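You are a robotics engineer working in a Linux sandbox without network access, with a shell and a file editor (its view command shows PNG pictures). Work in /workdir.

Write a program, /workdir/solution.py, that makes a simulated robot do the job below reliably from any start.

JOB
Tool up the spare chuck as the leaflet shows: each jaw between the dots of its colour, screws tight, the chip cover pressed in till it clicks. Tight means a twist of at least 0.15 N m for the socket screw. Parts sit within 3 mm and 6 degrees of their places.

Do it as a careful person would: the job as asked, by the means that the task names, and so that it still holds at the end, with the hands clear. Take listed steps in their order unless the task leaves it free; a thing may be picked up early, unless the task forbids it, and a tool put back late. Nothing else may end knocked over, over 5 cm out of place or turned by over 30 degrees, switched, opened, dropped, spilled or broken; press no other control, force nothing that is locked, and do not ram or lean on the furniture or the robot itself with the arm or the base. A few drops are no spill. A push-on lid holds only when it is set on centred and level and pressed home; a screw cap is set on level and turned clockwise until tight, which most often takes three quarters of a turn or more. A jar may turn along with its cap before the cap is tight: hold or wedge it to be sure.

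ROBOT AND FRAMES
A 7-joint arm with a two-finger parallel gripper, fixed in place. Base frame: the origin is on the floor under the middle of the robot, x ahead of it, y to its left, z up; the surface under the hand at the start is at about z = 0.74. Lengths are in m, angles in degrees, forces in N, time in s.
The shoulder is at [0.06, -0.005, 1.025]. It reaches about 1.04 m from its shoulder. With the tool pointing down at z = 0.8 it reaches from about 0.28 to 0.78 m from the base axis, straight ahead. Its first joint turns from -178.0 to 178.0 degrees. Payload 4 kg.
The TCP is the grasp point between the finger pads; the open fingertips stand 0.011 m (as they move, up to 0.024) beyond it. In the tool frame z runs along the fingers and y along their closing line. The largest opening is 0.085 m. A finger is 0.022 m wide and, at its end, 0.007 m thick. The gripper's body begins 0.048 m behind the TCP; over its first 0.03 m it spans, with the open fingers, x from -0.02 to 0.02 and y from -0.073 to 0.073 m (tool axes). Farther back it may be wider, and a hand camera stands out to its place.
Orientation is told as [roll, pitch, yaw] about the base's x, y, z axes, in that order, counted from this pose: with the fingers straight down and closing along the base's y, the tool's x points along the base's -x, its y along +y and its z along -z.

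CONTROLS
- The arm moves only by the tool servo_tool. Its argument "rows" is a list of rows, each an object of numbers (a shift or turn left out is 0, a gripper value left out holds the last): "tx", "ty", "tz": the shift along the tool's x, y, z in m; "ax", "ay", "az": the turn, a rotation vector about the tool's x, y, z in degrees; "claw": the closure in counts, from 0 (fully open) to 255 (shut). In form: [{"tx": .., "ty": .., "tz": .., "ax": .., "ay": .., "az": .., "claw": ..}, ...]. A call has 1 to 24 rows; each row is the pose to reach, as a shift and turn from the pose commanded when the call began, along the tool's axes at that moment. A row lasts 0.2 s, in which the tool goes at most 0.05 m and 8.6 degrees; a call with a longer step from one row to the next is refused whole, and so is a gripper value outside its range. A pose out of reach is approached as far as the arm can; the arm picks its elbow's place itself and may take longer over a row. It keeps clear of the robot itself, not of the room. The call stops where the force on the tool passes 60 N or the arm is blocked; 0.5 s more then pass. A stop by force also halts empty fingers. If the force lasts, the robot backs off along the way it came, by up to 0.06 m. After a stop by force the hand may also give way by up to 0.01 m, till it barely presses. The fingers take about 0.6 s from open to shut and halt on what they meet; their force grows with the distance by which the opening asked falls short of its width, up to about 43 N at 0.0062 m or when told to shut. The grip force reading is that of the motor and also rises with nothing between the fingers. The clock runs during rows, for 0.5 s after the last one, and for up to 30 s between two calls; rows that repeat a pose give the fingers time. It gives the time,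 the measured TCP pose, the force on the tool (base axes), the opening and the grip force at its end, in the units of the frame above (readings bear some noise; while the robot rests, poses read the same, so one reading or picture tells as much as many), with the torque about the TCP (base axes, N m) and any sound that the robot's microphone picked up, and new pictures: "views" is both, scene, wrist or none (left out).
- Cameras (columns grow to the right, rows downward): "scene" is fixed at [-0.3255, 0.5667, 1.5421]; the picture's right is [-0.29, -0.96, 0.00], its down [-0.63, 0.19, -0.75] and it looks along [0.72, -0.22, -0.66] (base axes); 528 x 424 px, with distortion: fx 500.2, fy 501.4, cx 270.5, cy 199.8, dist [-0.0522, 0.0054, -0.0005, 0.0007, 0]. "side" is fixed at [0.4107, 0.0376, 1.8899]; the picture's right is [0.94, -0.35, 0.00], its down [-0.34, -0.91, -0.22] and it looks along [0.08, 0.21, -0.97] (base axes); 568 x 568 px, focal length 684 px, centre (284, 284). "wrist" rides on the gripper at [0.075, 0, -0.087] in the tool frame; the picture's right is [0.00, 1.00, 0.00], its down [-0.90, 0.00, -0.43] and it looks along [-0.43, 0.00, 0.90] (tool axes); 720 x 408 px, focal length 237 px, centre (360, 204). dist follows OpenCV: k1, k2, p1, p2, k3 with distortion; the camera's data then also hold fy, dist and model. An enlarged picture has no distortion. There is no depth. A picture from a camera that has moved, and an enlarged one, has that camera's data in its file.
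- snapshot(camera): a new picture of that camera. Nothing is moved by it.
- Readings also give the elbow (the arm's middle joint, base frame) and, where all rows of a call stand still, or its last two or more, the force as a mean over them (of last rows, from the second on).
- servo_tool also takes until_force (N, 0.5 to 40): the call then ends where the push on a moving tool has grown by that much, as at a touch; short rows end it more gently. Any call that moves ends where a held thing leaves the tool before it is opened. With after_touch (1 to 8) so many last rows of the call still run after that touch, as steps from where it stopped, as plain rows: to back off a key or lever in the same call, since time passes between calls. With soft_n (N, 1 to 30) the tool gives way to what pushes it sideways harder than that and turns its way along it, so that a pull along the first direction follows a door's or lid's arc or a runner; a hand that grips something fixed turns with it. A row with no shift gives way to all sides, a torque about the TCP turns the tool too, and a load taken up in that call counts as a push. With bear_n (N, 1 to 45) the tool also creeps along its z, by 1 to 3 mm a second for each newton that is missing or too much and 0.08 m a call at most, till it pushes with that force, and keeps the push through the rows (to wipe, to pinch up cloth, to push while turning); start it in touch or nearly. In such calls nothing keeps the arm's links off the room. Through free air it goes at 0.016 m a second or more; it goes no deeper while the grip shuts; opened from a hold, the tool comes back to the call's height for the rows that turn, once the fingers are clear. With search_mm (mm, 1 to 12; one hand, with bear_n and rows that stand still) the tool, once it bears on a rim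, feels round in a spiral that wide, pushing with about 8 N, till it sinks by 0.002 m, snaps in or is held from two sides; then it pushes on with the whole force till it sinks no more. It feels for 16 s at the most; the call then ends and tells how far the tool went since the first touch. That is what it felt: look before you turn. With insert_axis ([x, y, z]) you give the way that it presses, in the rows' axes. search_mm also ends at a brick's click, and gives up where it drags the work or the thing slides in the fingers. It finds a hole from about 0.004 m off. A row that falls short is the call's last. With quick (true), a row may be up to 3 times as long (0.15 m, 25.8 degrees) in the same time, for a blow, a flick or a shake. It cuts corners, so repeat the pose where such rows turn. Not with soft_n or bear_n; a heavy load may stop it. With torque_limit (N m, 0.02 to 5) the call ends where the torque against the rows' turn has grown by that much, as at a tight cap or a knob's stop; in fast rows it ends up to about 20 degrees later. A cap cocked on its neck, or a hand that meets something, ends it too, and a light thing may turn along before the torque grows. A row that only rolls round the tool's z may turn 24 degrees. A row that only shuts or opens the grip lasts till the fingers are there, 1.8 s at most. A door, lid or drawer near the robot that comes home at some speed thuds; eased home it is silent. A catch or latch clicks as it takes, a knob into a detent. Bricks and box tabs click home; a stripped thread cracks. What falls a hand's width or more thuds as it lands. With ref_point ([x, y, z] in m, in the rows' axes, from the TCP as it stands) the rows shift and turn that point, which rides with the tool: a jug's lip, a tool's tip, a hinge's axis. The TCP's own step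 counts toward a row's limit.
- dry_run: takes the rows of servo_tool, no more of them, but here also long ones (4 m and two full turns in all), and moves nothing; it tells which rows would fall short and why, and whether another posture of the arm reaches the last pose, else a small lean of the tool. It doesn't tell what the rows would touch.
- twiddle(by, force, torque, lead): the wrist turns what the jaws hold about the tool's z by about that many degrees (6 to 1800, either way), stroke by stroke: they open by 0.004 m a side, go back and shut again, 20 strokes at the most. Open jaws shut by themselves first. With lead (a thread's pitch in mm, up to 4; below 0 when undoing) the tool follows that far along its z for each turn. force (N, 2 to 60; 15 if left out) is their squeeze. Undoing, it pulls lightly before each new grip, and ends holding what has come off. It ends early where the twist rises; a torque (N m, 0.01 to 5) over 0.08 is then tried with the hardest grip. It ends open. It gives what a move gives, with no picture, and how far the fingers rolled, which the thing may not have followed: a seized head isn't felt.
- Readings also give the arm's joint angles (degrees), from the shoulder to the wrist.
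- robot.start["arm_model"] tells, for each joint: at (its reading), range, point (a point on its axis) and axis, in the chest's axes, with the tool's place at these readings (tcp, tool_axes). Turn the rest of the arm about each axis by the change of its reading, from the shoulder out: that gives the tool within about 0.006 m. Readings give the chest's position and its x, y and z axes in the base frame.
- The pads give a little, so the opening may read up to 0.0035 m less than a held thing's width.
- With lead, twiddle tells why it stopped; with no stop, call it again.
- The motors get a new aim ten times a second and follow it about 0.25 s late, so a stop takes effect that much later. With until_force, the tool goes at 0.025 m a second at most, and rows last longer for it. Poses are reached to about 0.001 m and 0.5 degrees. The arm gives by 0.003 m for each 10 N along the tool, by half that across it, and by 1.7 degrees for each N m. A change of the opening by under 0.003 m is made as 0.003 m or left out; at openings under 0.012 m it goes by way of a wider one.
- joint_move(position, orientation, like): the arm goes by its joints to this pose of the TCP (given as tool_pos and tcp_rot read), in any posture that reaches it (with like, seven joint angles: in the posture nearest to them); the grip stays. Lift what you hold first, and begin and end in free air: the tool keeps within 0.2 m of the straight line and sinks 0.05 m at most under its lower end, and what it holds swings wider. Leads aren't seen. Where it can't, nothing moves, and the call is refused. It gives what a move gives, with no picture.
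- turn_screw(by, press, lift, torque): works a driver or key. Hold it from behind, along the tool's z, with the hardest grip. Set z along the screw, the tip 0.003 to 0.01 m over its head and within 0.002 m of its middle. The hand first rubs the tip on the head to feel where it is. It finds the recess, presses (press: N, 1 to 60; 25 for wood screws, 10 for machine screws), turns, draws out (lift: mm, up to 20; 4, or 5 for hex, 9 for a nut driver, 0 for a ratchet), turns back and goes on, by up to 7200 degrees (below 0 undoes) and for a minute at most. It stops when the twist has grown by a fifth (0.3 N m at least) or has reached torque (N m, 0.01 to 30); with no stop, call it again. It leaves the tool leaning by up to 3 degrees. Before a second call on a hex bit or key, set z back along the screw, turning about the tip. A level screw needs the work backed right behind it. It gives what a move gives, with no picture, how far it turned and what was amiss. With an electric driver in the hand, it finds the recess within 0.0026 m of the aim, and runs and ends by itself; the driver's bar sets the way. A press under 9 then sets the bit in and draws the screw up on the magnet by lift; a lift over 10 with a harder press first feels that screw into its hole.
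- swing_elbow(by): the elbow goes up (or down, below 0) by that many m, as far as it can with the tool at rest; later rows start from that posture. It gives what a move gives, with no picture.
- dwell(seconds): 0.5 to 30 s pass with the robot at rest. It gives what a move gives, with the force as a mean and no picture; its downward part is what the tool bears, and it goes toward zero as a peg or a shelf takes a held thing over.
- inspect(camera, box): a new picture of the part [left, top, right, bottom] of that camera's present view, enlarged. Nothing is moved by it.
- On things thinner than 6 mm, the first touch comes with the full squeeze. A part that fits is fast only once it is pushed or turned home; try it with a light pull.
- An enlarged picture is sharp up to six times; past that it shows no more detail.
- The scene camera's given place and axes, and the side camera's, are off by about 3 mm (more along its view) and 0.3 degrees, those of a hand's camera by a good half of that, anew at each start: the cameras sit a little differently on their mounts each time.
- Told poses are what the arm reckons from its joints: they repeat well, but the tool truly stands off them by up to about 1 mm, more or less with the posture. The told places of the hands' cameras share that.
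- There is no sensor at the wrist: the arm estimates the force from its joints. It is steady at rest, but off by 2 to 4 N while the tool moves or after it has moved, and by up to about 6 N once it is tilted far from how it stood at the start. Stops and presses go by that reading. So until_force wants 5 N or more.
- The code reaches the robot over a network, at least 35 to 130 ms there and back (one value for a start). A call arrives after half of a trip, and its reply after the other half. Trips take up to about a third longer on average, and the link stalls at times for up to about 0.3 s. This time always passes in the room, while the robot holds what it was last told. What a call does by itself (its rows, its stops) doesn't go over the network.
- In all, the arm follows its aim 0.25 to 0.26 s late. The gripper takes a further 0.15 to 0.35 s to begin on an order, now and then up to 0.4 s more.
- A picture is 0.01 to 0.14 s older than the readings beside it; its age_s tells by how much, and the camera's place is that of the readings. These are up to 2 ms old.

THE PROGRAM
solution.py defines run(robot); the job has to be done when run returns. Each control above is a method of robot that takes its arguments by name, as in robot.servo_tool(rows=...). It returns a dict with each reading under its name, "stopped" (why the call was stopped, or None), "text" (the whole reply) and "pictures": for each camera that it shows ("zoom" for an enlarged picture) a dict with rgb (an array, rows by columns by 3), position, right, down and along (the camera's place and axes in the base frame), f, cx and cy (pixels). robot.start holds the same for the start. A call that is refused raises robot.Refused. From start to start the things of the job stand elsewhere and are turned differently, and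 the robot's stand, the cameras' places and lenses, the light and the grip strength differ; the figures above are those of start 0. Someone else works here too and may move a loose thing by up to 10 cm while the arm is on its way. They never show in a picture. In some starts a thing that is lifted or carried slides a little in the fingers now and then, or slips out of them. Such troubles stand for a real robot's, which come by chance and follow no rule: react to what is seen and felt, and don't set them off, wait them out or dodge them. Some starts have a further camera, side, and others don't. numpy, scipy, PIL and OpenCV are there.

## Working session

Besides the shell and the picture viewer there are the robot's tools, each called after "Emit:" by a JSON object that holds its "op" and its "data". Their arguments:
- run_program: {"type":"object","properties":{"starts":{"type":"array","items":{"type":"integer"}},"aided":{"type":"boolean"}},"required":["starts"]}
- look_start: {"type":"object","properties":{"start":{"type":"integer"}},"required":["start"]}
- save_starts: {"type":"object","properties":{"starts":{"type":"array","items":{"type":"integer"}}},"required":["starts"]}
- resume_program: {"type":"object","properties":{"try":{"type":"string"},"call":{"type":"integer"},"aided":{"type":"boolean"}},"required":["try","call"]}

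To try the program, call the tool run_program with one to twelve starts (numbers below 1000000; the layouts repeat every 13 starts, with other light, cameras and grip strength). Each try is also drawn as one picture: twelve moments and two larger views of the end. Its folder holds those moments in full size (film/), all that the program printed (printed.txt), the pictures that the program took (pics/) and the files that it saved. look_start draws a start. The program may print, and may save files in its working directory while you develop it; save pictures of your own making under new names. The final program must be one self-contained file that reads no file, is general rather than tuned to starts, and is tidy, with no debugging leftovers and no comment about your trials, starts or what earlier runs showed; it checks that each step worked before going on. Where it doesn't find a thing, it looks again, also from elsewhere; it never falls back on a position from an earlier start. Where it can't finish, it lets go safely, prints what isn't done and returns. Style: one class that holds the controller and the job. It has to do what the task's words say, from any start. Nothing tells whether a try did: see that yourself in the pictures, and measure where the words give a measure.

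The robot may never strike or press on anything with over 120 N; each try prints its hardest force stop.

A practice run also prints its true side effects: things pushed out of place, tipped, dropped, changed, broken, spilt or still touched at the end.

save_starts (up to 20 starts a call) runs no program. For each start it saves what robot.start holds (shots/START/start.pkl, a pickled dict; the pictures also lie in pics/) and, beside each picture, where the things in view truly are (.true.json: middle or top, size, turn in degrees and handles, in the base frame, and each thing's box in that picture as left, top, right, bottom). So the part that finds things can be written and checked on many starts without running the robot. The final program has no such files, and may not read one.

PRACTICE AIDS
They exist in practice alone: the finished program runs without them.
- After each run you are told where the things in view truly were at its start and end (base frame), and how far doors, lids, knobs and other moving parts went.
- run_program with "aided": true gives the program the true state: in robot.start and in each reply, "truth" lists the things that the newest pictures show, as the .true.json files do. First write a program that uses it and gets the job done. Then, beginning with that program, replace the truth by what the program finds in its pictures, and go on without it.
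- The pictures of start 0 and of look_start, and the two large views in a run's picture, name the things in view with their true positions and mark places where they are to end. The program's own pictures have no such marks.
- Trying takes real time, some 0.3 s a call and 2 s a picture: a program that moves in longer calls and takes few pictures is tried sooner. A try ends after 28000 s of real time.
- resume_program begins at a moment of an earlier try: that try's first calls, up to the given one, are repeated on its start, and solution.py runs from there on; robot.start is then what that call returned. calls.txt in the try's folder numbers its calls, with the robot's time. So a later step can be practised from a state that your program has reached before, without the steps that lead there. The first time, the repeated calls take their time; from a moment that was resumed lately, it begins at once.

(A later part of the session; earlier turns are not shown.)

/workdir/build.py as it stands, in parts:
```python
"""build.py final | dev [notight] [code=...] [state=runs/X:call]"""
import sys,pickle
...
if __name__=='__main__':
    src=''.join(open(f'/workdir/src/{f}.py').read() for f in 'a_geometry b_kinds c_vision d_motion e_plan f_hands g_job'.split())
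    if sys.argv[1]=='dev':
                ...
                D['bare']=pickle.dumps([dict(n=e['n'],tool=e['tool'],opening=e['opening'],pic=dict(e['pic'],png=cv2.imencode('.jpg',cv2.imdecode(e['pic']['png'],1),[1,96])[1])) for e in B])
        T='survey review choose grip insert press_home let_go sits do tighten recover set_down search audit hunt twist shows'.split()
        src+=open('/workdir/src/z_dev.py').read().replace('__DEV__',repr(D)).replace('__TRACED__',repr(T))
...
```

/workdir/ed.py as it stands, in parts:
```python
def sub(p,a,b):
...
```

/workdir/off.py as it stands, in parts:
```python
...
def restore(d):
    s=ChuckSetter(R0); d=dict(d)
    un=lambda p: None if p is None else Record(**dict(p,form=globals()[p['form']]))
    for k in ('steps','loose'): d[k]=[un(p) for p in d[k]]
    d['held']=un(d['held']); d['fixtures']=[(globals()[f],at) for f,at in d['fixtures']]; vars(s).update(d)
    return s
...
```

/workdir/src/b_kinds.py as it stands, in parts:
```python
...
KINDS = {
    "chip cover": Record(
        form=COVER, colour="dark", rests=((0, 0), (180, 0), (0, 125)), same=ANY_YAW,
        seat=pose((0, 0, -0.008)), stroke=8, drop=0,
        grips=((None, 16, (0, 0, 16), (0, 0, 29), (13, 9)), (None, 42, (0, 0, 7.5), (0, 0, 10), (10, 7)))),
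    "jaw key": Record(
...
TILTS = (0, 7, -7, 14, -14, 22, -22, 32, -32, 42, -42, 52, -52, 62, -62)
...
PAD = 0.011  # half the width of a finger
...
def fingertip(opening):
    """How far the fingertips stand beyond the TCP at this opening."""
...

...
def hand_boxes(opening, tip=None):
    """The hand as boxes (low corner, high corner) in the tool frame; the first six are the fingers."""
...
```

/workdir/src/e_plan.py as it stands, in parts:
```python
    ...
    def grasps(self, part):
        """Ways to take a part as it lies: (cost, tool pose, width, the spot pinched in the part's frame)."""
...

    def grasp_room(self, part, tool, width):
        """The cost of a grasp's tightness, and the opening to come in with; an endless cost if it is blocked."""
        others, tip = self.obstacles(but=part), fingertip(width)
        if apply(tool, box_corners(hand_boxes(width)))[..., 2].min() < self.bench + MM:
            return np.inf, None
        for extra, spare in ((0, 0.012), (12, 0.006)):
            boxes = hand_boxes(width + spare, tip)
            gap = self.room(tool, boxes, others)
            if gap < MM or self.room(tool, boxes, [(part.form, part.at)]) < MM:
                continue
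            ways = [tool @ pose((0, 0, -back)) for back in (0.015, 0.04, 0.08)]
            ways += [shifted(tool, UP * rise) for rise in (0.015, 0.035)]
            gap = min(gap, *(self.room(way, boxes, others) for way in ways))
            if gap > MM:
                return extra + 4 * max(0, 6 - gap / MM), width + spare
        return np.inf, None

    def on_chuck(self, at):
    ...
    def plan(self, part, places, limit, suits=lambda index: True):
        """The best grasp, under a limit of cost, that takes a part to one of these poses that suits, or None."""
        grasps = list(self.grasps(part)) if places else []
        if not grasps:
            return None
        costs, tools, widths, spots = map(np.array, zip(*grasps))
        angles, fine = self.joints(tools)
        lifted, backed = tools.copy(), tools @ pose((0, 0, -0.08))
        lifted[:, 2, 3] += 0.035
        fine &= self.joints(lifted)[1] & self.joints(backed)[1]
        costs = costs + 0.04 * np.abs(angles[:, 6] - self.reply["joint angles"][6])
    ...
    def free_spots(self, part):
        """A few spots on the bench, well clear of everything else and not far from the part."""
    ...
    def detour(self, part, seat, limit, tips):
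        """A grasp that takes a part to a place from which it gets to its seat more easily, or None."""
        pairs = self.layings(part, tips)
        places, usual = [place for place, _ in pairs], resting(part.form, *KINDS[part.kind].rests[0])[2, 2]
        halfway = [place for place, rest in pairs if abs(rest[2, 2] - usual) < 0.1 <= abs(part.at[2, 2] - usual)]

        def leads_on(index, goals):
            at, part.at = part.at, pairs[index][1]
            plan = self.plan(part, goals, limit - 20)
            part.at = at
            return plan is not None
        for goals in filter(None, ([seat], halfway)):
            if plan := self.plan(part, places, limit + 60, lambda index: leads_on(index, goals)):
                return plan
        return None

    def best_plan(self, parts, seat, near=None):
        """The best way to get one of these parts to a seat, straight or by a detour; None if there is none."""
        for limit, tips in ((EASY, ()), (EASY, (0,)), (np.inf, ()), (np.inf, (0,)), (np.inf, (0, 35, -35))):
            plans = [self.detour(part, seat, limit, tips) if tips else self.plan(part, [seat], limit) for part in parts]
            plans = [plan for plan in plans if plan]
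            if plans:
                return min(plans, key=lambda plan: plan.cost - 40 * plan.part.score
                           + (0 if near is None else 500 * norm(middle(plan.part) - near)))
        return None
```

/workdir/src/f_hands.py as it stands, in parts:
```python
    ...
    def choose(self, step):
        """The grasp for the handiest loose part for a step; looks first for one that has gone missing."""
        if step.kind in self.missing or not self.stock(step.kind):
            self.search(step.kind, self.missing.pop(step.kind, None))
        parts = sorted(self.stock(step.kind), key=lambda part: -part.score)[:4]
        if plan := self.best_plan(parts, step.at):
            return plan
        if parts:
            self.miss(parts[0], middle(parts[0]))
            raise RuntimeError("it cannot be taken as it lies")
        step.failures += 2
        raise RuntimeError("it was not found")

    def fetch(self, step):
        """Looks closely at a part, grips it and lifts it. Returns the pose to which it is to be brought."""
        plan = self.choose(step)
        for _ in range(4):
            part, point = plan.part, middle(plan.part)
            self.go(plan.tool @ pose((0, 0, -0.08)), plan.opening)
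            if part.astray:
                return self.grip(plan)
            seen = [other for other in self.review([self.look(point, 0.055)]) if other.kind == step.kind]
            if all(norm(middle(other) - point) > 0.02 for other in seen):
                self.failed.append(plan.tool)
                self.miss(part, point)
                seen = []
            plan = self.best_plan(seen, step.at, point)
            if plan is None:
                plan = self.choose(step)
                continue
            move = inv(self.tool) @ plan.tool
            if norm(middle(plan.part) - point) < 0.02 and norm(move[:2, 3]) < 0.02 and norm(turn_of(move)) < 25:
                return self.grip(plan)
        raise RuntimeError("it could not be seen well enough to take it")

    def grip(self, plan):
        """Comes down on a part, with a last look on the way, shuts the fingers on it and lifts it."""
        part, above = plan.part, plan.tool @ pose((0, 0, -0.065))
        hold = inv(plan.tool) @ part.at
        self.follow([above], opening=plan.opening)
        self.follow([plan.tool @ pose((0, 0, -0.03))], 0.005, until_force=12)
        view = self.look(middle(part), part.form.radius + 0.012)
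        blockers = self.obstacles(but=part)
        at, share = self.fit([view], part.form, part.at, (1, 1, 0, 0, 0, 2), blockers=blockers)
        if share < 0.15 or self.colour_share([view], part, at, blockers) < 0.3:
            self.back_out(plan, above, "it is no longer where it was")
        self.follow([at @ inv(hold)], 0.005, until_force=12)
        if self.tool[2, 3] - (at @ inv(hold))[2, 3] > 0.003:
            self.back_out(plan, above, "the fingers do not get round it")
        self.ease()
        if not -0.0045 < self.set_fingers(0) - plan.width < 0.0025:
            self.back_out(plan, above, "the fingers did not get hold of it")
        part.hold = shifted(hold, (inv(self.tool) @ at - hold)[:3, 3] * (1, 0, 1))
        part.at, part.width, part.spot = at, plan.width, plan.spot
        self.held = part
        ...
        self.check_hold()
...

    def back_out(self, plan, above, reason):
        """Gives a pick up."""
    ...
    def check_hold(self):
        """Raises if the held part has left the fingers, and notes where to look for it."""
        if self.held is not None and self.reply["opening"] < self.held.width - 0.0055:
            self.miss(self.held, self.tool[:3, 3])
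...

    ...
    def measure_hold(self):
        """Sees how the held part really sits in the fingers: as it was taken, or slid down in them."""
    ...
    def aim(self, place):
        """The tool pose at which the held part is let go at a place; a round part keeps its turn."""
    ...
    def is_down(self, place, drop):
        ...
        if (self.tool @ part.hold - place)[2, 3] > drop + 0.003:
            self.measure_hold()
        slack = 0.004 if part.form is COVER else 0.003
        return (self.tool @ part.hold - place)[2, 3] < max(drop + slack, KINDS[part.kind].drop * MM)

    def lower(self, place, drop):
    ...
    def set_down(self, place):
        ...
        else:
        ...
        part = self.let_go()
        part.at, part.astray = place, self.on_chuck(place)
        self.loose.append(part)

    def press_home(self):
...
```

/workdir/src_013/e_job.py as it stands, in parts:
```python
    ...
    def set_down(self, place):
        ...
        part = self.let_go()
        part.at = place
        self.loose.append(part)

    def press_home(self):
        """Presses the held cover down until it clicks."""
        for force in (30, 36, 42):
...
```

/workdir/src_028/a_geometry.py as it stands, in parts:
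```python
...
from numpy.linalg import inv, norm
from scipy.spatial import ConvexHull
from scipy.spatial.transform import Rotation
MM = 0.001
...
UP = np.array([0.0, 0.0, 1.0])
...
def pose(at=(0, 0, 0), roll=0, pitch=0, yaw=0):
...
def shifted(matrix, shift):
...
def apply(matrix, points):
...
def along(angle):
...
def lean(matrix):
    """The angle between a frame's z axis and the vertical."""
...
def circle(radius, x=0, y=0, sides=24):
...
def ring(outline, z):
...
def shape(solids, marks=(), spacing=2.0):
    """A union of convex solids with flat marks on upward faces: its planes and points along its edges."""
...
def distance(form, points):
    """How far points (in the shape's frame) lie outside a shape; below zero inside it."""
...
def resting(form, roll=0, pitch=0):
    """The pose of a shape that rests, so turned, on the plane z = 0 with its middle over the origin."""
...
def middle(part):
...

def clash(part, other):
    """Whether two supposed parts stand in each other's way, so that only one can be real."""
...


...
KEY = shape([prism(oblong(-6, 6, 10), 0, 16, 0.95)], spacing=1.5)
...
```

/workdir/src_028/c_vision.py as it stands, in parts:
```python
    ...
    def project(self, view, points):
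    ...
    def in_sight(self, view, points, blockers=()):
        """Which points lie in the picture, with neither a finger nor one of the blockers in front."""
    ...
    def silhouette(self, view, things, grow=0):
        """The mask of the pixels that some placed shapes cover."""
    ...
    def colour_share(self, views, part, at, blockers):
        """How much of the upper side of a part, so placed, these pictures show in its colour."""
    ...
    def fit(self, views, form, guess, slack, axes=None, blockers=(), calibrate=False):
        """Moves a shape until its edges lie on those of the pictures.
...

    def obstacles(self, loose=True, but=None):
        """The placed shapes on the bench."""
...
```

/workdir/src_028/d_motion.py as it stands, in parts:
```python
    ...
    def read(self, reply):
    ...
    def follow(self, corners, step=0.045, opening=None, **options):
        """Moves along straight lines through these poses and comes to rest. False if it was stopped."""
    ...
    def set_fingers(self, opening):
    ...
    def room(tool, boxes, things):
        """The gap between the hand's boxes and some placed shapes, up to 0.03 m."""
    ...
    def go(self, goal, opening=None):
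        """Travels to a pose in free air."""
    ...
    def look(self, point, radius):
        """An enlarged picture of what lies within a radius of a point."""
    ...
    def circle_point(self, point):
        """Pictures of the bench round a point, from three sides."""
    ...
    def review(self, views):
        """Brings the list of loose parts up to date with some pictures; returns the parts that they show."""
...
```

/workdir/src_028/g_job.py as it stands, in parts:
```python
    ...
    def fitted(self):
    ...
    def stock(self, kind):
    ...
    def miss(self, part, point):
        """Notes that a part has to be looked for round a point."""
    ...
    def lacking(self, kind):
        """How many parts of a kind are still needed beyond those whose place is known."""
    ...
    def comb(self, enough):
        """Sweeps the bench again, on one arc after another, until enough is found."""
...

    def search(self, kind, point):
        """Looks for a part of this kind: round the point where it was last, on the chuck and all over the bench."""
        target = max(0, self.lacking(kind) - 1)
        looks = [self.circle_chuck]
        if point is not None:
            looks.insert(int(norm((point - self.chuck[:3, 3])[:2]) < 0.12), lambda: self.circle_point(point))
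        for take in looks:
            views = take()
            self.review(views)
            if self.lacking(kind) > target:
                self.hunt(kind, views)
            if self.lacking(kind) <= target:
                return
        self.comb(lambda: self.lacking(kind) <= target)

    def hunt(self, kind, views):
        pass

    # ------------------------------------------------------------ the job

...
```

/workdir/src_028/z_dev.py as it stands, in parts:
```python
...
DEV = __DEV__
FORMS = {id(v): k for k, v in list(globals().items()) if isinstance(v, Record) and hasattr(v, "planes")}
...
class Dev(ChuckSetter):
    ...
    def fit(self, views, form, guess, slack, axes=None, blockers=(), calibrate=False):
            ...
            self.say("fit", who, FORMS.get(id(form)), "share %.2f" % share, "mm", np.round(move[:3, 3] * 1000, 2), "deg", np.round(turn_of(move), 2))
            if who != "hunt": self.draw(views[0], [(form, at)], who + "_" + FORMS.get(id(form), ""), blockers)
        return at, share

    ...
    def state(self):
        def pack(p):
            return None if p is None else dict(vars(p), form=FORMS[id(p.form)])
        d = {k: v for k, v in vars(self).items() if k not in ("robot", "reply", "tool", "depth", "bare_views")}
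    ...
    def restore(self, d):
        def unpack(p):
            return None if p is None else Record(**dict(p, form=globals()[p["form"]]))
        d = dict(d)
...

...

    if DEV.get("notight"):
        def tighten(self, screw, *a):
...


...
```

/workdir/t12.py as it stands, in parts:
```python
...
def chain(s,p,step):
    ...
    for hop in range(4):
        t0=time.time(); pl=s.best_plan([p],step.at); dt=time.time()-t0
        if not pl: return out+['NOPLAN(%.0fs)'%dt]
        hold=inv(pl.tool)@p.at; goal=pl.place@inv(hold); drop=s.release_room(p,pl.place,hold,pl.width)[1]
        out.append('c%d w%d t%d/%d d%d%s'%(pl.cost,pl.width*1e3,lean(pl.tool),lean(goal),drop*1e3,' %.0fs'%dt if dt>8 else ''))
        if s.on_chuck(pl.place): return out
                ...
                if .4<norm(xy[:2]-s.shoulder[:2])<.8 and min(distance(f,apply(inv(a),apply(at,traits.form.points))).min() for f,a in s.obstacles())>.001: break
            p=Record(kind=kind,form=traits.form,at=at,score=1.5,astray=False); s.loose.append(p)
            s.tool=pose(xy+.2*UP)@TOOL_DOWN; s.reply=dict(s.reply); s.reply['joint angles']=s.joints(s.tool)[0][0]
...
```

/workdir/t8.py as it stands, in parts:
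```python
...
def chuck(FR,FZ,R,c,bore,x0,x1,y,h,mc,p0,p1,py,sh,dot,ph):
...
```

```bash
cd /workdir && cat > e5.py <<'EOF'
from ed import sub
sub('e_plan','''        places, usual = [place for place, _ in pairs], resting(part.form, *KINDS[part.kind].rests[0])[2, 2]
        halfway = [place for place, rest in pairs if abs(rest[2, 2] - usual) < 0.1 <= abs(part.at[2, 2] - usual)]
''','''        places = [place for place, _ in pairs]
        upright = [place for place, rest in pairs if rest[2, 2] > 0.99 > part.at[2, 2]]
''')
sub('e_plan','filter(None, ([seat], halfway))','filter(None, ([seat], upright))')
# lumps
sub('a_geometry','''def clash(part, other):''','''def lump(kind, points):
    """A part that is known only by the room that it takes."""
    centre = points.mean(0)
    return Record(kind=kind, form=shape([(points - centre) / MM]), at=pose(centre), score=0, rough=True)


def clash(part, other):''')
sub('c_vision','astray=False','rough=False')
sub('e_plan','''    def grasp_room(self''','''    def rough_grasps(self, part):
        """Ways to take hold of a lump, across its middle; in the same form."""
        corners, others = apply(part.at, part.form.every), self.obstacles(but=part)
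        top = corners[:, 2].max()
        low = max(top - 0.03, corners[:, 2].min() - MM)
        for yaw, tilt, rise in product(range(0, 360, 15), TILTS[:9], np.arange(0, top - low - 0.004, 0.0025)):
            frame = pose((*part.at[:2, 3], low + rise), yaw=yaw)
            span = apply(inv(frame), corners)[:, 1]
            width = np.ptp(span)
            tool = frame @ pose((0, span.min() + width / 2, PAD * np.sin(np.radians(abs(tilt)))), pitch=180 + tilt)
            tool = tool @ pose((0, 0, -fingertip(0.6 * width)))
            if width < 0.07 and self.room(tool, hand_boxes(0.6 * width)[[0, 3]], others) > MM:
                yield (2 * width + 4 * rise) / MM + 0.4 * abs(tilt), tool, width, np.zeros(3)

    def grasp_room(self''')
sub('e_plan','''        grasps = list(self.grasps(part)) if places else []''','''        grasps = list(self.rough_grasps(part) if part.rough else self.grasps(part)) if places else []''')
sub('e_plan','''    def best_plan(self''','''    def rescue(self, part):
        """A grasp that takes a lump to an open spot on the bench, or None."""
        return self.plan(part, [pose(spot, yaw=yaw) @ resting(part.form) for spot in self.free_spots(part)
                                for yaw in range(0, 360, 45)], np.inf)

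    def best_plan(self''')
sub('f_hands','''        parts = sorted(self.stock(step.kind), key=lambda part: -part.score)[:4]
        if plan := self.best_plan(parts, step.at):
            return plan
        if parts:
            self.miss(parts[0], middle(parts[0]))
            raise RuntimeError("it cannot be taken as it lies")
        step.failures += 2
        raise RuntimeError("it was not found")
''','''        parts = sorted(self.stock(step.kind), key=lambda part: -part.score)[:4]
        handy = [part for part in parts if not part.rough
                 and sum(norm(tool[:3, 3] - middle(part)) < 0.04 for tool in self.failed) % 3 < 2]
        if plan := self.best_plan(handy, step.at):
            return plan
        for part in parts:
            vars(part).update(vars(lump(part.kind, apply(part.at, part.form.every))))
            if plan := self.rescue(part):
                return plan
            self.miss(part, middle(part))
        step.failures += 2
        raise RuntimeError("it cannot be taken as it lies" if parts else "it was not found")
''')
sub('f_hands','if part.astray:','if part.rough:')
sub('f_hands','''        view = self.look(middle(part), part.form.radius + 0.012)
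        blockers = self.obstacles(but=part)
        at, share = self.fit([view], part.form, part.at, (1, 1, 0, 0, 0, 2), blockers=blockers)
        if share < 0.15 or self.colour_share([view], part, at, blockers) < 0.3:
            self.back_out(plan, above, "it is no longer where it was")
''','''        at = part.at
        if not part.rough:
            view, blockers = self.look(middle(part), part.form.radius + 0.012), self.obstacles(but=part)
            at, share = self.fit([view], part.form, at, (1, 1, 0, 0, 0, 2), blockers=blockers)
            if share < 0.15 or self.colour_share([view], part, at, blockers) < 0.3:
                self.back_out(plan, above, "it is no longer where it was")
''')
sub('f_hands','''        if not -0.0045 < self.set_fingers(0) - plan.width < 0.0025:
            self.back_out(plan, above, "the fingers did not get hold of it")
''','''        width = self.set_fingers(0)
        if not (0.005 if part.rough else plan.width - 0.0045) < width < plan.width + 0.0025:
            self.back_out(plan, above, "the fingers did not get hold of it")
''')
sub('f_hands','part.at, part.width, part.spot = at, plan.width, plan.spot','part.at, part.width, part.spot = at, width if part.rough else plan.width, plan.spot')
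sub('f_hands','''self.reply["opening"] < self.held.width - 0.0055:''','''self.reply["opening"] < (0.003 if self.held.rough else self.held.width - 0.0055):''')
sub('f_hands','''            self.measure_hold()
            goal = self.aim(place)
            self.follow([shifted(goal, 0.008 * UP)])
''','''            if not self.held.rough:
                self.measure_hold()
            goal = self.aim(place)
            self.follow([shifted(goal, 0.008 * UP)], 0.01, until_force=12)
''')
sub('f_hands','''        part.at, part.astray = place, self.on_chuck(place)
        self.loose.append(part)
''','''        part.at = place
        self.loose.append(part)
        if part.rough or min(abs(resting(part.form, *rest)[2, 2] - place[2, 2]) for rest in KINDS[part.kind].rests) > 0.1:
            self.miss(part, middle(part))
''')
s=open('src/g_job.py').read()
a=s.index('    def search('); b=s.index('    # ------------------------------------------------------------ the job')
s=s[:a]+'''    def search(self, kind, point):
        """Looks for a part of this kind: round the point where it was last, on the chuck and all over the bench."""
        target = max(0, self.lacking(kind) - 1)
        looks = [self.circle_chuck]
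        if point is not None:
            looks.insert(int(norm((point - self.chuck[:3, 3])[:2]) < 0.12), lambda: self.circle_point(point))
        for take in looks:
            views = take()
            self.review(views)
            if self.lacking(kind) > target and take == self.circle_chuck:
                self.loose += self.strays(kind, views)
            if self.lacking(kind) <= target:
                return
        self.comb(lambda: self.lacking(kind) <= target)

'''+s[b:]
open('src/g_job.py','w').write(s)
sub('c_vision','''    def obstacles(self''','''    def changed(self, view, before):
        """The mask of what has changed on the chuck since an earlier picture from the same place."""
        square = apply(self.chuck, ring(circle(80, sides=4), 0) * MM)
        warp = cv2.getPerspectiveTransform(*(self.project(one, square).astype(np.float32) for one in (before, view)))
        old = cv2.warpPerspective(before.soft, warp, view.size.tolist(), borderMode=cv2.BORDER_REPLICATE)
        near = np.ones((3, 3))
        return np.maximum(view.soft - cv2.dilate(old, near), cv2.erode(old, near) - view.soft).max(2) > 0.4

    def strays(self, kind, views):
        """A part that lies on the chuck, in a list: the lump of space that the pictures show changed to its colour."""
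        grid = np.mgrid[-120:121:3, -120:121:3, -67:60:3].transpose(1, 2, 3, 0) * MM
        cells, things = apply(self.chuck, grid), self.obstacles()
        alike = [(part.form, part.at) for part in self.fitted() + self.loose
                 if KINDS[part.kind].colour == KINDS[kind].colour]
        signs = []
        for view, before in zip(views, self.bare_views):
            mask = self.changed(view, before) & (view.colours[KINDS[kind].colour] | (KINDS[kind].form is KEY))
            mask = cv2.morphologyEx(mask.astype(np.uint8), cv2.MORPH_CLOSE, np.ones((7, 7))) * 2.0 - 1
            mask[self.silhouette(view, alike, 2) & (mask > 0)] = 0
            columns, rows = np.moveaxis(self.project(view, cells).round().clip(0, view.size - 1).astype(int), -1, 0)
            signs.append(mask[rows, columns])
        signs = np.array(signs)
        solid = (signs > 0).sum(0) >= 2
        signs = signs[:, solid] * [self.in_sight(view, cells[solid], things) for view in views]
        solid[solid] = (((signs > 0).sum(0) >= 2 + 3 * (signs < 0).sum(0))
                        & (np.min([distance(form, apply(inv(at), cells[solid])) for form, at in things], 0) > MM))
        labels, _ = ndimage.label(ndimage.binary_opening(solid, np.ones((2, 2, 2))))
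        sizes = np.bincount(labels.ravel())[1:]
        return [lump(kind, cells[labels == 1 + sizes.argmax()])] if sizes.max(initial=0) > 15 else []

    def obstacles(self''')
sub('a_geometry','from scipy.spatial import ConvexHull','from scipy import ndimage\nfrom scipy.spatial import ConvexHull')
# dev layer
sub('z_dev','''    if DEV.get("notight"):''','''    if DEV.get("drops"):
        def insert(self, place):
            step = next(s for s in self.steps if not s.done)
            index = [s is step for s in self.steps].index(True)
            rng = np.random.default_rng([index, int(self.wood[2] * 1e4)])
            if self.on_chuck(place) and not hasattr(step, "dropped") and index in eval(DEV["drops"]):
                step.dropped = True
                part = self.held
                low = 0.028 + (0.03 if index > 4 else 0)
                at = shifted(place, self.chuck[:3, 3] + 0.075 * np.sqrt(rng.uniform(0.1, 1)) * along(rng.uniform(0, 360)) + low * UP - place[:3, 3])
                self.go(at @ inv(part.hold))
                self.set_fingers(part.width + 0.012)
                self.miss(part, self.tool[:3, 3])
                self.held = None
                raise RuntimeError("dev drop")
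            return super().insert(place)

    if DEV.get("notight"):''')
sub('z_dev','''return None if p is None else dict(vars(p), form=FORMS[id(p.form)])''','''return None if p is None else dict(vars(p), form=FORMS.get(id(p.form), p.form))''')
sub('z_dev','''Record(**dict(p, form=globals()[p["form"]]))''','''Record(**{"rough": False, **p, "form": globals()[p["form"]] if isinstance(p["form"], str) else p["form"]})''')
sub('z_dev','''            if who != "hunt": self.draw''','''            self.draw''')
s=open('build.py').read().replace("audit hunt","audit strays rescue"); open('build.py','w').write(s)
s=open('off.py').read().replace("Record(**dict(p,form=globals()[p['form']]))","Record(**{'rough':False,**p,'form':globals()[p['form']] if isinstance(p['form'],str) else p['form']})"); open('off.py','w').write(s)
s=open('t12.py').read().replace("astray=False","rough=False").replace("pl=s.best_plan([p],step.at); dt","pl=s.best_plan([p],step.at); dt").replace("if not pl: return out+['NOPLAN(%.0fs)'%dt]","""if not pl:
            t0=time.time(); vars(p).update(vars(lump(p.kind,apply(p.at,p.form.every)))); pl=s.rescue(p)
            return out+['NOPLAN(%.0fs)'%dt,'rescue %s %.0fs'%(pl and 'c%d w%d t%d'%(pl.cost,pl.width*1e3,lean(pl.tool)),time.time()-t0)]"""); open('t12.py','w').write(s)
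EOF
python3 e5.py && (timeout 570 python3 t12.py 2 8 key > o1.txt 2>&1 & timeout 570 python3 t12.py 2 6 post screw > o2.txt 2>&1; wait; cat o1.txt o2.txt | awk '{ if ($0 ~ /NOPLAN|LOOP|Error|File/ || gsub(/c[0-9]+ w/,"&")>3) print; else n++ } END {print n, "fine"}')
```

```text
jaw key (0, 0) 408 r 0.118 R 0.71 ['NOPLAN(8s)', 'rescue None 3s']
jaw key (90, 0) 408 r 0.115 R 0.70 ['NOPLAN(9s)', 'rescue None 4s']
jaw key (0, 90) 409 r 0.129 R 0.43 ['NOPLAN(11s)', 'rescue c75 w24 t0 2s']
jaw key (0, 90) 404 r 0.139 R 0.62 ['NOPLAN(13s)', 'rescue c63 w23 t0 1s']
screw (0, 83) 409 r 0.188 R 0.64 ['NOPLAN(5s)', 'rescue c91 w23 t21 2s']
screw (180, 0) 408 r 0.115 R 0.70 ['NOPLAN(7s)', 'rescue None 10s']
stop post (0, 90) 405 r 0.141 R 0.55 ['NOPLAN(17s)', 'rescue c124 w24 t31 5s']
stop post (0, 90) 405 r 0.119 R 0.41 ['NOPLAN(18s)', 'rescue c142 w22 t31 4s']
stop post (180, 0) 401 r 0.273 R 0.78 ['NOPLAN(8s)', 'rescue None 4s']
51 fine
```

```bash
cd /workdir && python3 build.py dev notight 'drops=[0,1,3,5,8,11]'
```

```text
1758 lines
```

Emit:
{"op": "run_program", "data": {"starts": [500,501,502,503,504,505,506,507], "aided": true}}

```text
start 500: the program ran to its end; ended at 1213 s after 548 calls; force stops 0; side effects: none; picture: runs/029_start500/film.png
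truly, at the start (base frame, m): jaw key middle [0.603, 0.22, 0.748], turned 135.0 degrees; top jaw middle [0.463, -0.041, 0.758], turned 30.0 degrees; stop post middle [0.603, -0.33, 0.748], turned 165.0 degrees; jaw key middle [0.326, 0.077, 0.748], turned -90.0 degrees; top jaw middle [0.398, 0.048, 0.758], turned -26.0 degrees; stop post middle [0.352, -0.499, 0.765], turned 70.0 degrees; jaw key middle [0.343, -0.211, 0.748], turned 87.0 degrees; top jaw middle [0.516, 0.142, 0.758], turned -128.0 degrees; stop post middle [0.607, -0.616, 0.765], turned -114.0 degrees; socket screw middle [0.419, -0.303, 0.745], turned 121.0 degrees; socket screw middle [0.425, -0.448, 0.762], turned -88.0 degrees; socket screw middle [0.426, -0.5, 0.762], turned -88.0 degrees; chip cover middle [0.555, -0.064, 0.755], turned -93.0 degrees
truly, at the end (base frame, m): jaw key middle [0.55, -0.2, 0.821], turned 0.0 degrees; top jaw middle [0.463, -0.041, 0.758], turned 30.0 degrees; stop post middle [0.603, -0.33, 0.748], turned 165.0 degrees; jaw key middle [0.49, -0.235, 0.821], turned -120.0 degrees; top jaw middle [0.398, 0.048, 0.758], turned -26.0 degrees; stop post middle [0.352, -0.499, 0.765], turned 70.0 degrees; jaw key middle [0.454, -0.21, 0.816], turned -102.0 degrees; top jaw middle [0.516, 0.142, 0.758], turned -128.0 degrees; stop post middle [0.607, -0.616, 0.765], turned -114.0 degrees; socket screw middle [0.419, -0.303, 0.745], turned 121.0 degrees; socket screw middle [0.425, -0.448, 0.762], turned -88.0 degrees; socket screw middle [0.426, -0.5, 0.762], turned -88.0 degrees; chip cover middle [0.51, -0.2, 0.817], turned 59.0 degrees; leaflet middle [0.785, -0.106, 0.873], turned -78.0 degrees; t-handle hex key middle [0.629, -0.454, 0.803], turned -93.0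 degrees; chuck parts holder middle [0.454, -0.447, 0.75], turned -88.0 degrees
chip cover: dev drop
chip cover: the fingers do not get round it
jaw key (red): dev drop
jaw key (blue): it is no longer where it was
jaw key (blue): dev drop
jaw key (blue): the fingers did not get hold of it
jaw key (blue): the fingers did not get hold of it
jaw key (blue): the fingers did not get hold of it
jaw key (blue): the fingers did not get hold of it
jaw key (blue): the fingers did not get hold of it
jaw key (blue): the fingers did not get hold of it
jaw key (blue): the fingers did not get hold of it
Not done: jaw key (blue), jaw (red), jaw (yellow), jaw (blue), screw (red), screw (yellow), screw (blue), stop post (yellow), stop post (red), stop po
END 548 1212.6

start 501: the program ran to its end; ended at 941 s after 521 calls; force stops 0; side effects: none; picture: runs/029_start501/film.png
truly, at the start (base frame, m): jaw key middle [0.32, 0.24, 0.748], turned -131.0 degrees; top jaw middle [0.623, 0.397, 0.758], turned 6.0 degrees; stop post middle [0.594, 0.006, 0.765], turned 166.0 degrees; jaw key middle [0.503, 0.493, 0.748], turned 86.0 degrees; top jaw middle [0.478, 0.342, 0.758], turned -149.0 degrees; stop post middle [0.873, 0.184, 0.765], turned 17.0 degrees; jaw key middle [0.408, 0.408, 0.748], turned -9.0 degrees; top jaw middle [0.39, 0.466, 0.758], turned 66.0 degrees; stop post middle [0.566, 0.067, 0.765], turned -120.0 degrees; socket screw middle [0.511, 0.066, 0.745], turned -121.0 degrees; socket screw middle [0.687, -0.091, 0.762], turned -40.0 degrees; socket screw middle [0.727, -0.124, 0.762], turned -40.0 degrees; chip cover middle [0.56, 0.439, 0.755], turned -22.0 degrees
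truly, at the end (base frame, m): jaw key middle [0.35, 0.292, 0.746], turned 7.0 degrees; top jaw middle [0.623, 0.397, 0.758], turned 6.0 degrees; stop post middle [0.594, 0.006, 0.765], turned 166.0 degrees; jaw key middle [0.648, 0.275, 0.816], turned 76.0 degrees; top jaw middle [0.478, 0.342, 0.758], turned -149.0 degrees; stop post middle [0.873, 0.184, 0.765], turned 17.0 degrees; jaw key middle [0.672, 0.247, 0.821], turned -135.0 degrees; top jaw middle [0.39, 0.466, 0.758], turned 66.0 degrees; stop post middle [0.566, 0.067, 0.765], turned -120.0 degrees; socket screw middle [0.511, 0.066, 0.745], turned -121.0 degrees; socket screw middle [0.687, -0.091, 0.762], turned -40.0 degrees; socket screw middle [0.727, -0.124, 0.762], turned -40.0 degrees; chip cover middle [0.643, 0.219, 0.817], turned -34.0 degrees
chip cover: dev drop
jaw key (red): dev drop
jaw key (yellow): it is no longer where it was
jaw key (yellow): it is no longer where it was
jaw key (yellow): it is no longer where it was
jaw key (yellow): it is no longer where it was
jaw key (yellow): it could not be brought into a handy position
jaw key (yellow): it slipped out of the fingers
jaw key (yellow): it could not be brought into a handy position
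jaw key (yellow): it could not be brought into a handy position
jaw key (yellow): it slipped out of the fingers
Not done: jaw key (yellow), jaw key (blue), jaw (red), jaw (yellow), jaw (blue), screw (red), screw (yellow), screw (blue), stop post (yellow), stop p
END 521 940.5

start 502: the program ran to its end; ended at 650 s after 320 calls; force stops 0; side effects: none; picture: runs/029_start502/film.png
truly, at the start (base frame, m): jaw key middle [0.663, -0.09, 0.748], turned 62.0 degrees; top jaw middle [0.587, -0.005, 0.758], turned 27.0 degrees; stop post middle [0.483, -0.439, 0.765], turned -172.0 degrees; jaw key middle [0.731, -0.107, 0.748], turned 82.0 degrees; top jaw middle [0.667, 0.001, 0.758], turned -6.0 degrees; stop post middle [0.496, -0.533, 0.765], turned 114.0 degrees; jaw key middle [0.798, -0.145, 0.748], turned 124.0 degrees; top jaw middle [0.724, 0.085, 0.758], turned -157.0 degrees; stop post middle [0.526, -0.177, 0.765], turned 173.0 degrees; socket screw middle [0.513, -0.352, 0.745], turned 176.0 degrees; socket screw middle [0.572, -0.453, 0.762], turned -91.0 degrees; socket screw middle [0.572, -0.505, 0.762], turned -91.0 degrees; chip cover middle [0.624, 0.078, 0.755], turned -61.0 degrees
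truly, at the end (base frame, m): jaw key middle [0.663, -0.09, 0.748], turned 62.0 degrees; top jaw middle [0.587, -0.005, 0.758], turned 27.0 degrees; stop post middle [0.483, -0.439, 0.765], turned -172.0 degrees; jaw key middle [0.731, -0.107, 0.748], turned 82.0 degrees; top jaw middle [0.667, 0.001, 0.758], turned -6.0 degrees; stop post middle [0.496, -0.533, 0.765], turned 114.0 degrees; jaw key middle [0.798, -0.145, 0.748], turned 124.0 degrees; top jaw middle [0.724, 0.085, 0.758], turned -157.0 degrees; stop post middle [0.526, -0.177, 0.765], turned 173.0 degrees; socket screw middle [0.513, -0.352, 0.745], turned 176.0 degrees; socket screw middle [0.572, -0.453, 0.762], turned -91.0 degrees; socket screw middle [0.572, -0.505, 0.762], turned -91.0 degrees; chip cover middle [0.676, -0.147, 0.825], turned -93.0 degrees; t-handle hex key middle [0.737, -0.359, 0.803], turned -122.0 degrees; hex key holder middle [0.737, -0.359, 0.76], turned -122.0 degrees; leaflet middle [0.984, -0.136, 0.873], turned -94.0 degrees
chip cover: dev drop
chip cover: the fingers did not get hold of it
chip cover: the fingers did not get hold of it
chip cover: the fingers did not get hold of it
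chip cover: the fingers did not get hold of it
chip cover: the fingers did not get hold of it
chip cover: the fingers did not get hold of it
chip cover: the fingers did not get hold of it
chip cover: the fingers did not get hold of it
Not done: chip cover, jaw key (red), jaw key (yellow), jaw key (blue), jaw (red), jaw (yellow), jaw (blue), screw (red), screw (yellow), screw (blue),
END 320 649.5

start 503: the program ran to its end; ended at 722 s after 350 calls; force stops 0; side effects: none; picture: runs/029_start503/film.png
truly, at the start (base frame, m): jaw key middle [0.481, 0.083, 0.748], turned -168.0 degrees; top jaw middle [0.463, 0.379, 0.758], turned 53.0 degrees; stop post middle [0.542, 0.047, 0.765], turned -176.0 degrees; jaw key middle [0.442, 0.252, 0.748], turned 78.0 degrees; top jaw middle [0.297, 0.375, 0.758], turned 51.0 degrees; stop post middle [0.583, 0.135, 0.765], turned 32.0 degrees; jaw key middle [0.365, 0.258, 0.748], turned 143.0 degrees; top jaw middle [0.345, 0.639, 0.758], turned -168.0 degrees; stop post middle [0.655, 0.173, 0.765], turned 51.0 degrees; socket screw middle [0.655, 0.063, 0.762], turned -35.0 degrees; socket screw middle [0.697, 0.034, 0.762], turned -35.0 degrees; socket screw middle [0.74, 0.004, 0.762], turned -35.0 degrees; chip cover middle [0.372, 0.468, 0.755], turned -131.0 degrees; t-handle hex key middle [0.754, 0.204, 0.803], turned -32.0 degrees; chuck parts holder middle [0.714, 0.058, 0.75], turned -35.0 degrees
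truly, at the end (base frame, m): jaw key middle [0.481, 0.083, 0.748], turned -168.0 degrees; top jaw middle [0.463, 0.379, 0.758], turned 53.0 degrees; stop post middle [0.542, 0.047, 0.765], turned -176.0 degrees; jaw key middle [0.442, 0.252, 0.748], turned 78.0 degrees; top jaw middle [0.297, 0.375, 0.758], turned 51.0 degrees; stop post middle [0.583, 0.135, 0.765], turned 32.0 degrees; jaw key middle [0.365, 0.258, 0.748], turned 143.0 degrees; top jaw middle [0.345, 0.639, 0.758], turned -168.0 degrees; stop post middle [0.655, 0.173, 0.765], turned 51.0 degrees; socket screw middle [0.655, 0.063, 0.762], turned -35.0 degrees; socket screw middle [0.697, 0.034, 0.762], turned -35.0 degrees; socket screw middle [0.74, 0.004, 0.762], turned -35.0 degrees; chip cover middle [0.519, 0.267, 0.825], turned -166.0 degrees; t-handle hex key middle [0.754, 0.204, 0.803], turned -32.0 degrees; hex key holder middle [0.754, 0.204, 0.76], turned -32.0 degrees; chuck parts holder middle [0.714, 0.058, 0.75], turned -35.0 degrees
chip cover: dev drop
chip cover: the fingers did not get hold of it
chip cover: the fingers did not get hold of it
chip cover: the fingers did not get hold of it
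chip cover: the fingers did not get hold of it
chip cover: the fingers did not get hold of it
chip cover: the fingers did not get hold of it
chip cover: the fingers did not get hold of it
chip cover: the fingers did not get hold of it
Not done: chip cover, jaw key (red), jaw key (yellow), jaw key (blue), jaw (red), jaw (yellow), jaw (blue), screw (red), screw (yellow), screw (blue),
END 350 722.4

start 504: the program ran to its end; ended at 1554 s after 688 calls; force stops 0; side effects: none; picture: runs/029_start504/film.png
truly, at the start (base frame, m): jaw key middle [0.558, 0.025, 0.748], turned 45.0 degrees; top jaw middle [0.516, 0.245, 0.758], turned 48.0 degrees; stop post middle [0.716, -0.104, 0.765], turned 92.0 degrees; jaw key middle [0.319, 0.289, 0.748], turned 149.0 degrees; top jaw middle [0.405, 0.314, 0.758], turned -147.0 degrees; stop post middle [0.664, 0.104, 0.765], turned -94.0 degrees; jaw key middle [0.526, 0.352, 0.748], turned -163.0 degrees; top jaw middle [0.423, 0.571, 0.758], turned -35.0 degrees; stop post middle [0.601, 0.009, 0.765], turned -133.0 degrees; socket screw middle [0.526, 0.122, 0.745], turned -178.0 degrees; socket screw middle [0.743, -0.035, 0.762], turned -45.0 degrees; socket screw middle [0.779, -0.072, 0.762], turned -45.0 degrees; chip cover middle [0.511, 0.408, 0.755], turned -52.0 degrees; chuck parts holder middle [0.764, -0.014, 0.75], turned -45.0 degrees; t-handle hex key middle [0.835, 0.181, 0.803], turned -16.0 degrees; hex key holder middle [0.835, 0.181, 0.76], turned -16.0 degrees
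truly, at the end (base frame, m): jaw key middle [0.654, 0.18, 0.821], turned 105.0 degrees; top jaw middle [0.516, 0.245, 0.758], turned 48.0 degrees; stop post middle [0.716, -0.104, 0.765], turned 92.0 degrees; jaw key middle [0.597, 0.187, 0.818], turned 44.0 degrees; top jaw middle [0.405, 0.314, 0.758], turned -147.0 degrees; stop post middle [0.664, 0.104, 0.765], turned -94.0 degrees; jaw key middle [0.672, 0.247, 0.821], turned 45.0 degrees; top jaw middle [0.423, 0.571, 0.758], turned -35.0 degrees; stop post middle [0.601, 0.009, 0.765], turned -133.0 degrees; socket screw middle [0.526, 0.122, 0.745], turned -178.0 degrees; socket screw middle [0.743, -0.035, 0.762], turned -45.0 degrees; socket screw middle [0.779, -0.072, 0.762], turned -45.0 degrees; chip cover middle [0.644, 0.219, 0.817], turned 29.0 degrees; t-handle hex key middle [0.835, 0.181, 0.803], turned -16.0 degrees; hex key holder middle [0.835, 0.181, 0.76], turned -16.0 degrees; chuck parts holder middle [0.764, -0.014, 0.75], turned -45.0 degrees
d of it
jaw key (red): it is no longer where it was
jaw key (red): dev drop
jaw key (blue): the fingers did not get hold of it
jaw key (blue): the fingers did not get hold of it
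jaw key (blue): the fingers did not get hold of it
jaw key (blue): the fingers did not get hold of it
jaw key (blue): the fingers did not get hold of it
jaw key (blue): the fingers did not get hold of it
jaw key (blue): the fingers did not get hold of it
jaw key (blue): the fingers did not get hold of it
jaw key (blue): the fingers did not get hold of it
Not done: jaw key (blue), jaw (red), jaw (yellow), jaw (blue), screw (red), screw (yellow), screw (blue), stop post (yellow), stop post (red), stop po
END 688 1554.2

start 505: the program ran to its end; ended at 1611 s after 790 calls; force stops 0; side effects: none; picture: runs/029_start505/film.png
truly, at the start (base frame, m): jaw key middle [0.424, 0.304, 0.748], turned 61.0 degrees; top jaw middle [0.419, 0.423, 0.758], turned 62.0 degrees; stop post middle [0.543, 0.476, 0.765], turned 150.0 degrees; jaw key middle [0.594, 0.453, 0.748], turned -68.0 degrees; top jaw middle [0.369, 0.496, 0.758], turned -146.0 degrees; stop post middle [0.557, 0.459, 0.748], turned 170.0 degrees; jaw key middle [0.33, 0.291, 0.748], turned 51.0 degrees; top jaw middle [0.26, 0.49, 0.758], turned 70.0 degrees; stop post middle [0.404, 0.235, 0.765], turned -172.0 degrees; socket screw middle [0.46, 0.14, 0.745], turned 127.0 degrees; socket screw middle [0.621, 0.082, 0.762], turned -46.0 degrees; socket screw middle [0.657, 0.045, 0.762], turned -46.0 degrees; chip cover middle [0.519, 0.562, 0.755], turned -53.0 degrees; chuck parts holder middle [0.643, 0.103, 0.75], turned -46.0 degrees; t-handle hex key middle [0.736, 0.252, 0.803], turned -66.0 degrees; hex key holder middle [0.736, 0.252, 0.76], turned -66.0 degrees
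truly, at the end (base frame, m): jaw key middle [0.548, 0.287, 0.821], turned 105.0 degrees; top jaw middle [0.419, 0.423, 0.758], turned 62.0 degrees; stop post middle [0.543, 0.476, 0.765], turned 150.0 degrees; jaw key middle [0.566, 0.353, 0.821], turned -135.0 degrees; top jaw middle [0.369, 0.496, 0.758], turned -146.0 degrees; stop post middle [0.557, 0.459, 0.748], turned 170.0 degrees; jaw key middle [0.52, 0.357, 0.818], turned 45.0 degrees; top jaw middle [0.26, 0.49, 0.758], turned 70.0 degrees; stop post middle [0.404, 0.235, 0.765], turned -172.0 degrees; socket screw middle [0.46, 0.14, 0.745], turned 127.0 degrees; socket screw middle [0.621, 0.082, 0.762], turned -46.0 degrees; socket screw middle [0.657, 0.045, 0.762], turned -46.0 degrees; chip cover middle [0.537, 0.325, 0.817], turned -52.0 degrees; t-handle hex key middle [0.736, 0.252, 0.803], turned -66.0 degrees; hex key holder middle [0.736, 0.252, 0.76], turned -66.0 degrees; chuck parts holder middle [0.643, 0.103, 0.75], turned -46.0 degrees
d of it
jaw key (red): it is no longer where it was
jaw key (red): dev drop
jaw key (blue): the fingers did not get hold of it
jaw key (blue): the fingers did not get hold of it
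jaw key (blue): the fingers did not get hold of it
jaw key (blue): the fingers did not get hold of it
jaw key (blue): the fingers did not get hold of it
jaw key (blue): the fingers did not get hold of it
jaw key (blue): the fingers did not get hold of it
jaw key (blue): the fingers did not get hold of it
jaw key (blue): the fingers did not get hold of it
Not done: jaw key (blue), jaw (red), jaw (yellow), jaw (blue), screw (red), screw (yellow), screw (blue), stop post (yellow), stop post (red), stop po
END 790 1610.8

start 506: the program ran to its end; ended at 36 s after 36 calls; force stops 0; side effects: none; picture: runs/029_start506/film.png
truly, at the start (base frame, m): jaw key middle [0.287, 0.375, 0.748], turned -135.0 degrees; top jaw middle [0.396, 0.212, 0.758], turned 74.0 degrees; stop post middle [0.501, -0.022, 0.765], turned 61.0 degrees; jaw key middle [0.509, 0.035, 0.748], turned -75.0 degrees; top jaw middle [0.56, 0.351, 0.758], turned 77.0 degrees; stop post middle [0.729, 0.038, 0.765], turned 61.0 degrees; jaw key middle [0.26, 0.229, 0.748], turned -89.0 degrees; top jaw middle [0.351, 0.296, 0.758], turned -95.0 degrees; stop post middle [0.863, -0.164, 0.765], turned 42.0 degrees; socket screw middle [0.75, 0.083, 0.745], turned 43.0 degrees; socket screw middle [0.697, -0.099, 0.762], turned -46.0 degrees; socket screw middle [0.733, -0.136, 0.762], turned -46.0 degrees; chip cover middle [0.526, 0.274, 0.755], turned -48.0 degrees; chuck parts holder middle [0.719, -0.078, 0.75], turned -46.0 degrees
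truly, at the end (base frame, m): jaw key middle [0.287, 0.375, 0.748], turned -135.0 degrees; top jaw middle [0.396, 0.212, 0.758], turned 74.0 degrees; stop post middle [0.501, -0.022, 0.765], turned 61.0 degrees; jaw key middle [0.509, 0.035, 0.748], turned -75.0 degrees; top jaw middle [0.56, 0.351, 0.758], turned 77.0 degrees; stop post middle [0.729, 0.038, 0.765], turned 61.0 degrees; jaw key middle [0.26, 0.229, 0.748], turned -89.0 degrees; top jaw middle [0.351, 0.296, 0.758], turned -95.0 degrees; stop post middle [0.863, -0.164, 0.765], turned 42.0 degrees; socket screw middle [0.75, 0.083, 0.745], turned 43.0 degrees; socket screw middle [0.697, -0.099, 0.762], turned -46.0 degrees; socket screw middle [0.733, -0.136, 0.762], turned -46.0 degrees; chip cover middle [0.526, 0.274, 0.755], turned -48.0 degrees; leaflet middle [0.795, 0.435, 0.873], turned -48.0 degrees; t-handle hex key middle [0.864, 0.04, 0.803], turned -34.0 degrees
finding the chuck: the arm did not arrive: None
finding the chuck: the arm did not arrive: None
finding the chuck: the arm did not arrive: None
finding the chuck: the arm did not arrive: None
finding the chuck: the arm did not arrive: None
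finding the chuck: the arm did not arrive: None
finding the chuck: the arm did not arrive: None
finding the chuck: the arm did not arrive: None
finding the chuck: the arm did not arrive: None
Not done: finding the chuck
END 36 35.7

start 507: the program ran to its end; ended at 448 s after 262 calls; force stops 0; side effects: chip cover on the floor; picture: runs/029_start507/film.png
truly, at the start (base frame, m): jaw key middle [0.259, 0.334, 0.748], turned 35.0 degrees; top jaw middle [0.32, 0.439, 0.758], turned 67.0 degrees; stop post middle [0.772, 0.071, 0.765], turned -73.0 degrees; jaw key middle [0.532, 0.49, 0.748], turned 172.0 degrees; top jaw middle [0.337, 0.628, 0.758], turned 34.0 degrees; stop post middle [0.51, 0.042, 0.765], turned 150.0 degrees; jaw key middle [0.319, 0.309, 0.748], turned 139.0 degrees; top jaw middle [0.288, 0.73, 0.758], turned 172.0 degrees; stop post middle [0.622, -0.013, 0.765], turned -53.0 degrees; socket screw middle [0.395, 0.216, 0.745], turned 88.0 degrees; socket screw middle [0.484, 0.232, 0.745], turned -83.0 degrees; socket screw middle [0.626, 0.057, 0.762], turned -45.0 degrees; chip cover middle [0.443, 0.562, 0.755], turned -66.0 degrees
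truly, at the end (base frame, m): jaw key middle [0.259, 0.334, 0.748], turned 35.0 degrees; top jaw middle [0.32, 0.439, 0.758], turned 67.0 degrees; stop post middle [0.772, 0.071, 0.765], turned -73.0 degrees; jaw key middle [0.532, 0.49, 0.748], turned 172.0 degrees; top jaw middle [0.337, 0.628, 0.758], turned 34.0 degrees; stop post middle [0.51, 0.042, 0.765], turned 150.0 degrees; jaw key middle [0.319, 0.309, 0.748], turned 139.0 degrees; top jaw middle [0.288, 0.73, 0.758], turned 172.0 degrees; stop post middle [0.622, -0.013, 0.765], turned -53.0 degrees; socket screw middle [0.395, 0.216, 0.745], turned 88.0 degrees; socket screw middle [0.484, 0.232, 0.745], turned -83.0 degrees; socket screw middle [0.626, 0.057, 0.762], turned -45.0 degrees; chip cover middle [0.249, 0.003, 0.015], turned -64.0 degrees
chip cover: dev drop
chip cover: it was not found
chip cover: it was not found
chip cover: it was not found
Not done: chip cover, jaw key (red), jaw key (yellow), jaw key (blue), jaw (red), jaw (yellow), jaw (blue), screw (red), screw (yellow), screw (blue),
END 262 447.5
```

```bash
cd /workdir && head -8 runs/029_start506/trace.txt | cut -c1-420; python3 - <<'EOF'
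import pickle,glob
for d in sorted(glob.glob('/workdir/runs/029*')):
    print(d[-3:],open(d+'/trace.txt').readline().strip()[:330])
EOF
```

```text
1 swing_elbow {'by': 0.3} t 2.4 [0.4376 0.0248 1.0609] [ 0.  -0.1 -0.1] F [2.1, 1.3, 1.3] Tz 0.09 op 0.0852 g 0.1  out of reach, approached as far as the arm can: row 1 q [138 -13 128  94  11  78 168]
2 servo_tool {'rows': 19} t 6.8 [ 0.5131 -0.3651  1.0492] [  -0.2    0.1 -129.4] F [0.7, 0.5, 1.0] Tz 0.01 op 0.0852 g 0.1  mean force: [1.13, -0.06, 2.05] q [126 -42 148  49  20  93  81]
3 inspect {'camera': 'wrist', 'box': [130, 0, 630, 283]} t None [] [] F None Tz 0 op None g None   q []
4 servo_tool {'rows': 6} t 8.7 [ 0.5964 -0.2256  1.0502] [   0.2   -0.2 -113.1] F [1.8, 1.2, -0.1] Tz -0.13 op 0.0852 g 0.1  mean force: [1.97, 1.67, 0.72] q [141 -42 145  50  23  93  80]
5 inspect {'camera': 'wrist', 'box': [130, 0, 630, 283]} t None [] [] F None Tz 0 op None g None   q []
6 servo_tool {'rows': 6} t 10.5 [ 0.6398 -0.0706  1.0506] [  0.1   0.1 -97.4] F [2.0, 1.1, -0.1] Tz -0.05 op 0.0852 g 0.0  mean force: [1.51, 1.59, 0.67] q [156 -43 142  49  25  94  78]
7 inspect {'camera': 'wrist', 'box': [130, 0, 630, 283]} t None [] [] F None Tz 0 op None g None   q []
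8 servo_tool {'rows': 6} t 12.4 [0.6376 0.0907 1.0492] [ -0.2  -0.1 -81.5] F [1.5, 1.4, 0.9] Tz 0.15 op 0.0852 g 0.0  mean force: [2.14, 1.72, 1.41] q [171 -44 139  49  27  95  77]
500 1 servo_tool {'rows': 10} t 2.6 [0.5518 0.3082 1.05  ] [  0.1   0.  -57.4] F [-1.5, -0.2, 0.0] Tz 0.05 op 0.0853 g 0.1  mean force: [-1.51, -0.18, 0.33] q [34 39  6 50 -4 92 93]
501 1 servo_tool {'rows': 7} t 2.0 [0.1639 0.5701 1.0498] [-0.2  0.  -9.7] F [1.5, -1.6, 0.4] Tz -0.12 op 0.0852 g 0.1  mean force: [0.65, -1.58, 0.31] q [80 39  0 49  0 92 91]
502 1 servo_tool {'rows': 9} t 2.4 [0.5067 0.3642 1.0496] [  0.1   0.2 -50.4] F [-0.7, 0.8, 1.1] Tz 0.13 op 0.0852 g 0.0  mean force: [-0.45, 1.28, 0.42] q [ 31  40 -20  50  12  91  84]
503 1 swing_elbow {'by': 0.3} t 1.5 [0.4369 0.0478 1.0541] [0. 0. 0.] F [-1.3, 0.6, 0.9] Tz -0.13 op 0.0853 g 0.2  out of reach, approached as far as the arm can: row 1 q [-33  17 -52  92  13  78 159]
504 1 swing_elbow {'by': 0.3} t 1.9 [ 0.5451 -0.031   1.0141] [ 0.  -0.1  0. ] F [-0.1, -0.4, 0.6] Tz -0.01 op 0.0852 g 0.1  out of reach, approached as far as the arm can: row 1 q [   6   26   16   80   -7   75 -170]
505 1 swing_elbow {'by': 0.3} t 2.2 [0.4926 0.0602 1.0765] [0. 0. 0.] F [-0.3, 0.2, 0.6] Tz 0.01 op 0.085 g 0.0  out of reach, approached as far as the arm can: row 1 q [ -6  18 -19  80   6  83 166]
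506 1 swing_elbow {'by': 0.3} t 2.4 [0.4376 0.0248 1.0609] [ 0.  -0.1 -0.1] F [2.1, 1.3, 1.3] Tz 0.09 op 0.0852 g 0.1  out of reach, approached as far as the arm can: row 1 q [138 -13 128  94  11  78 168]
507 1 servo_tool {'rows': 9} t 2.4 [0.2039 0.5631 1.0501] [  0.1   0.  -13.9] F [-0.7, -1.9, 1.9] Tz 0.12 op 0.0853 g 0.0  mean force: [-0.46, -1.19, 1.71] q [77 39  4 49 -3 92 92]
```

Emit:
{"op": "save_starts", "data": {"starts": [506]}}

```text
shots/506: start.pkl, pics/000_scene.true.json, pics/000_wrist.true.json, pics/000_side.true.json
```

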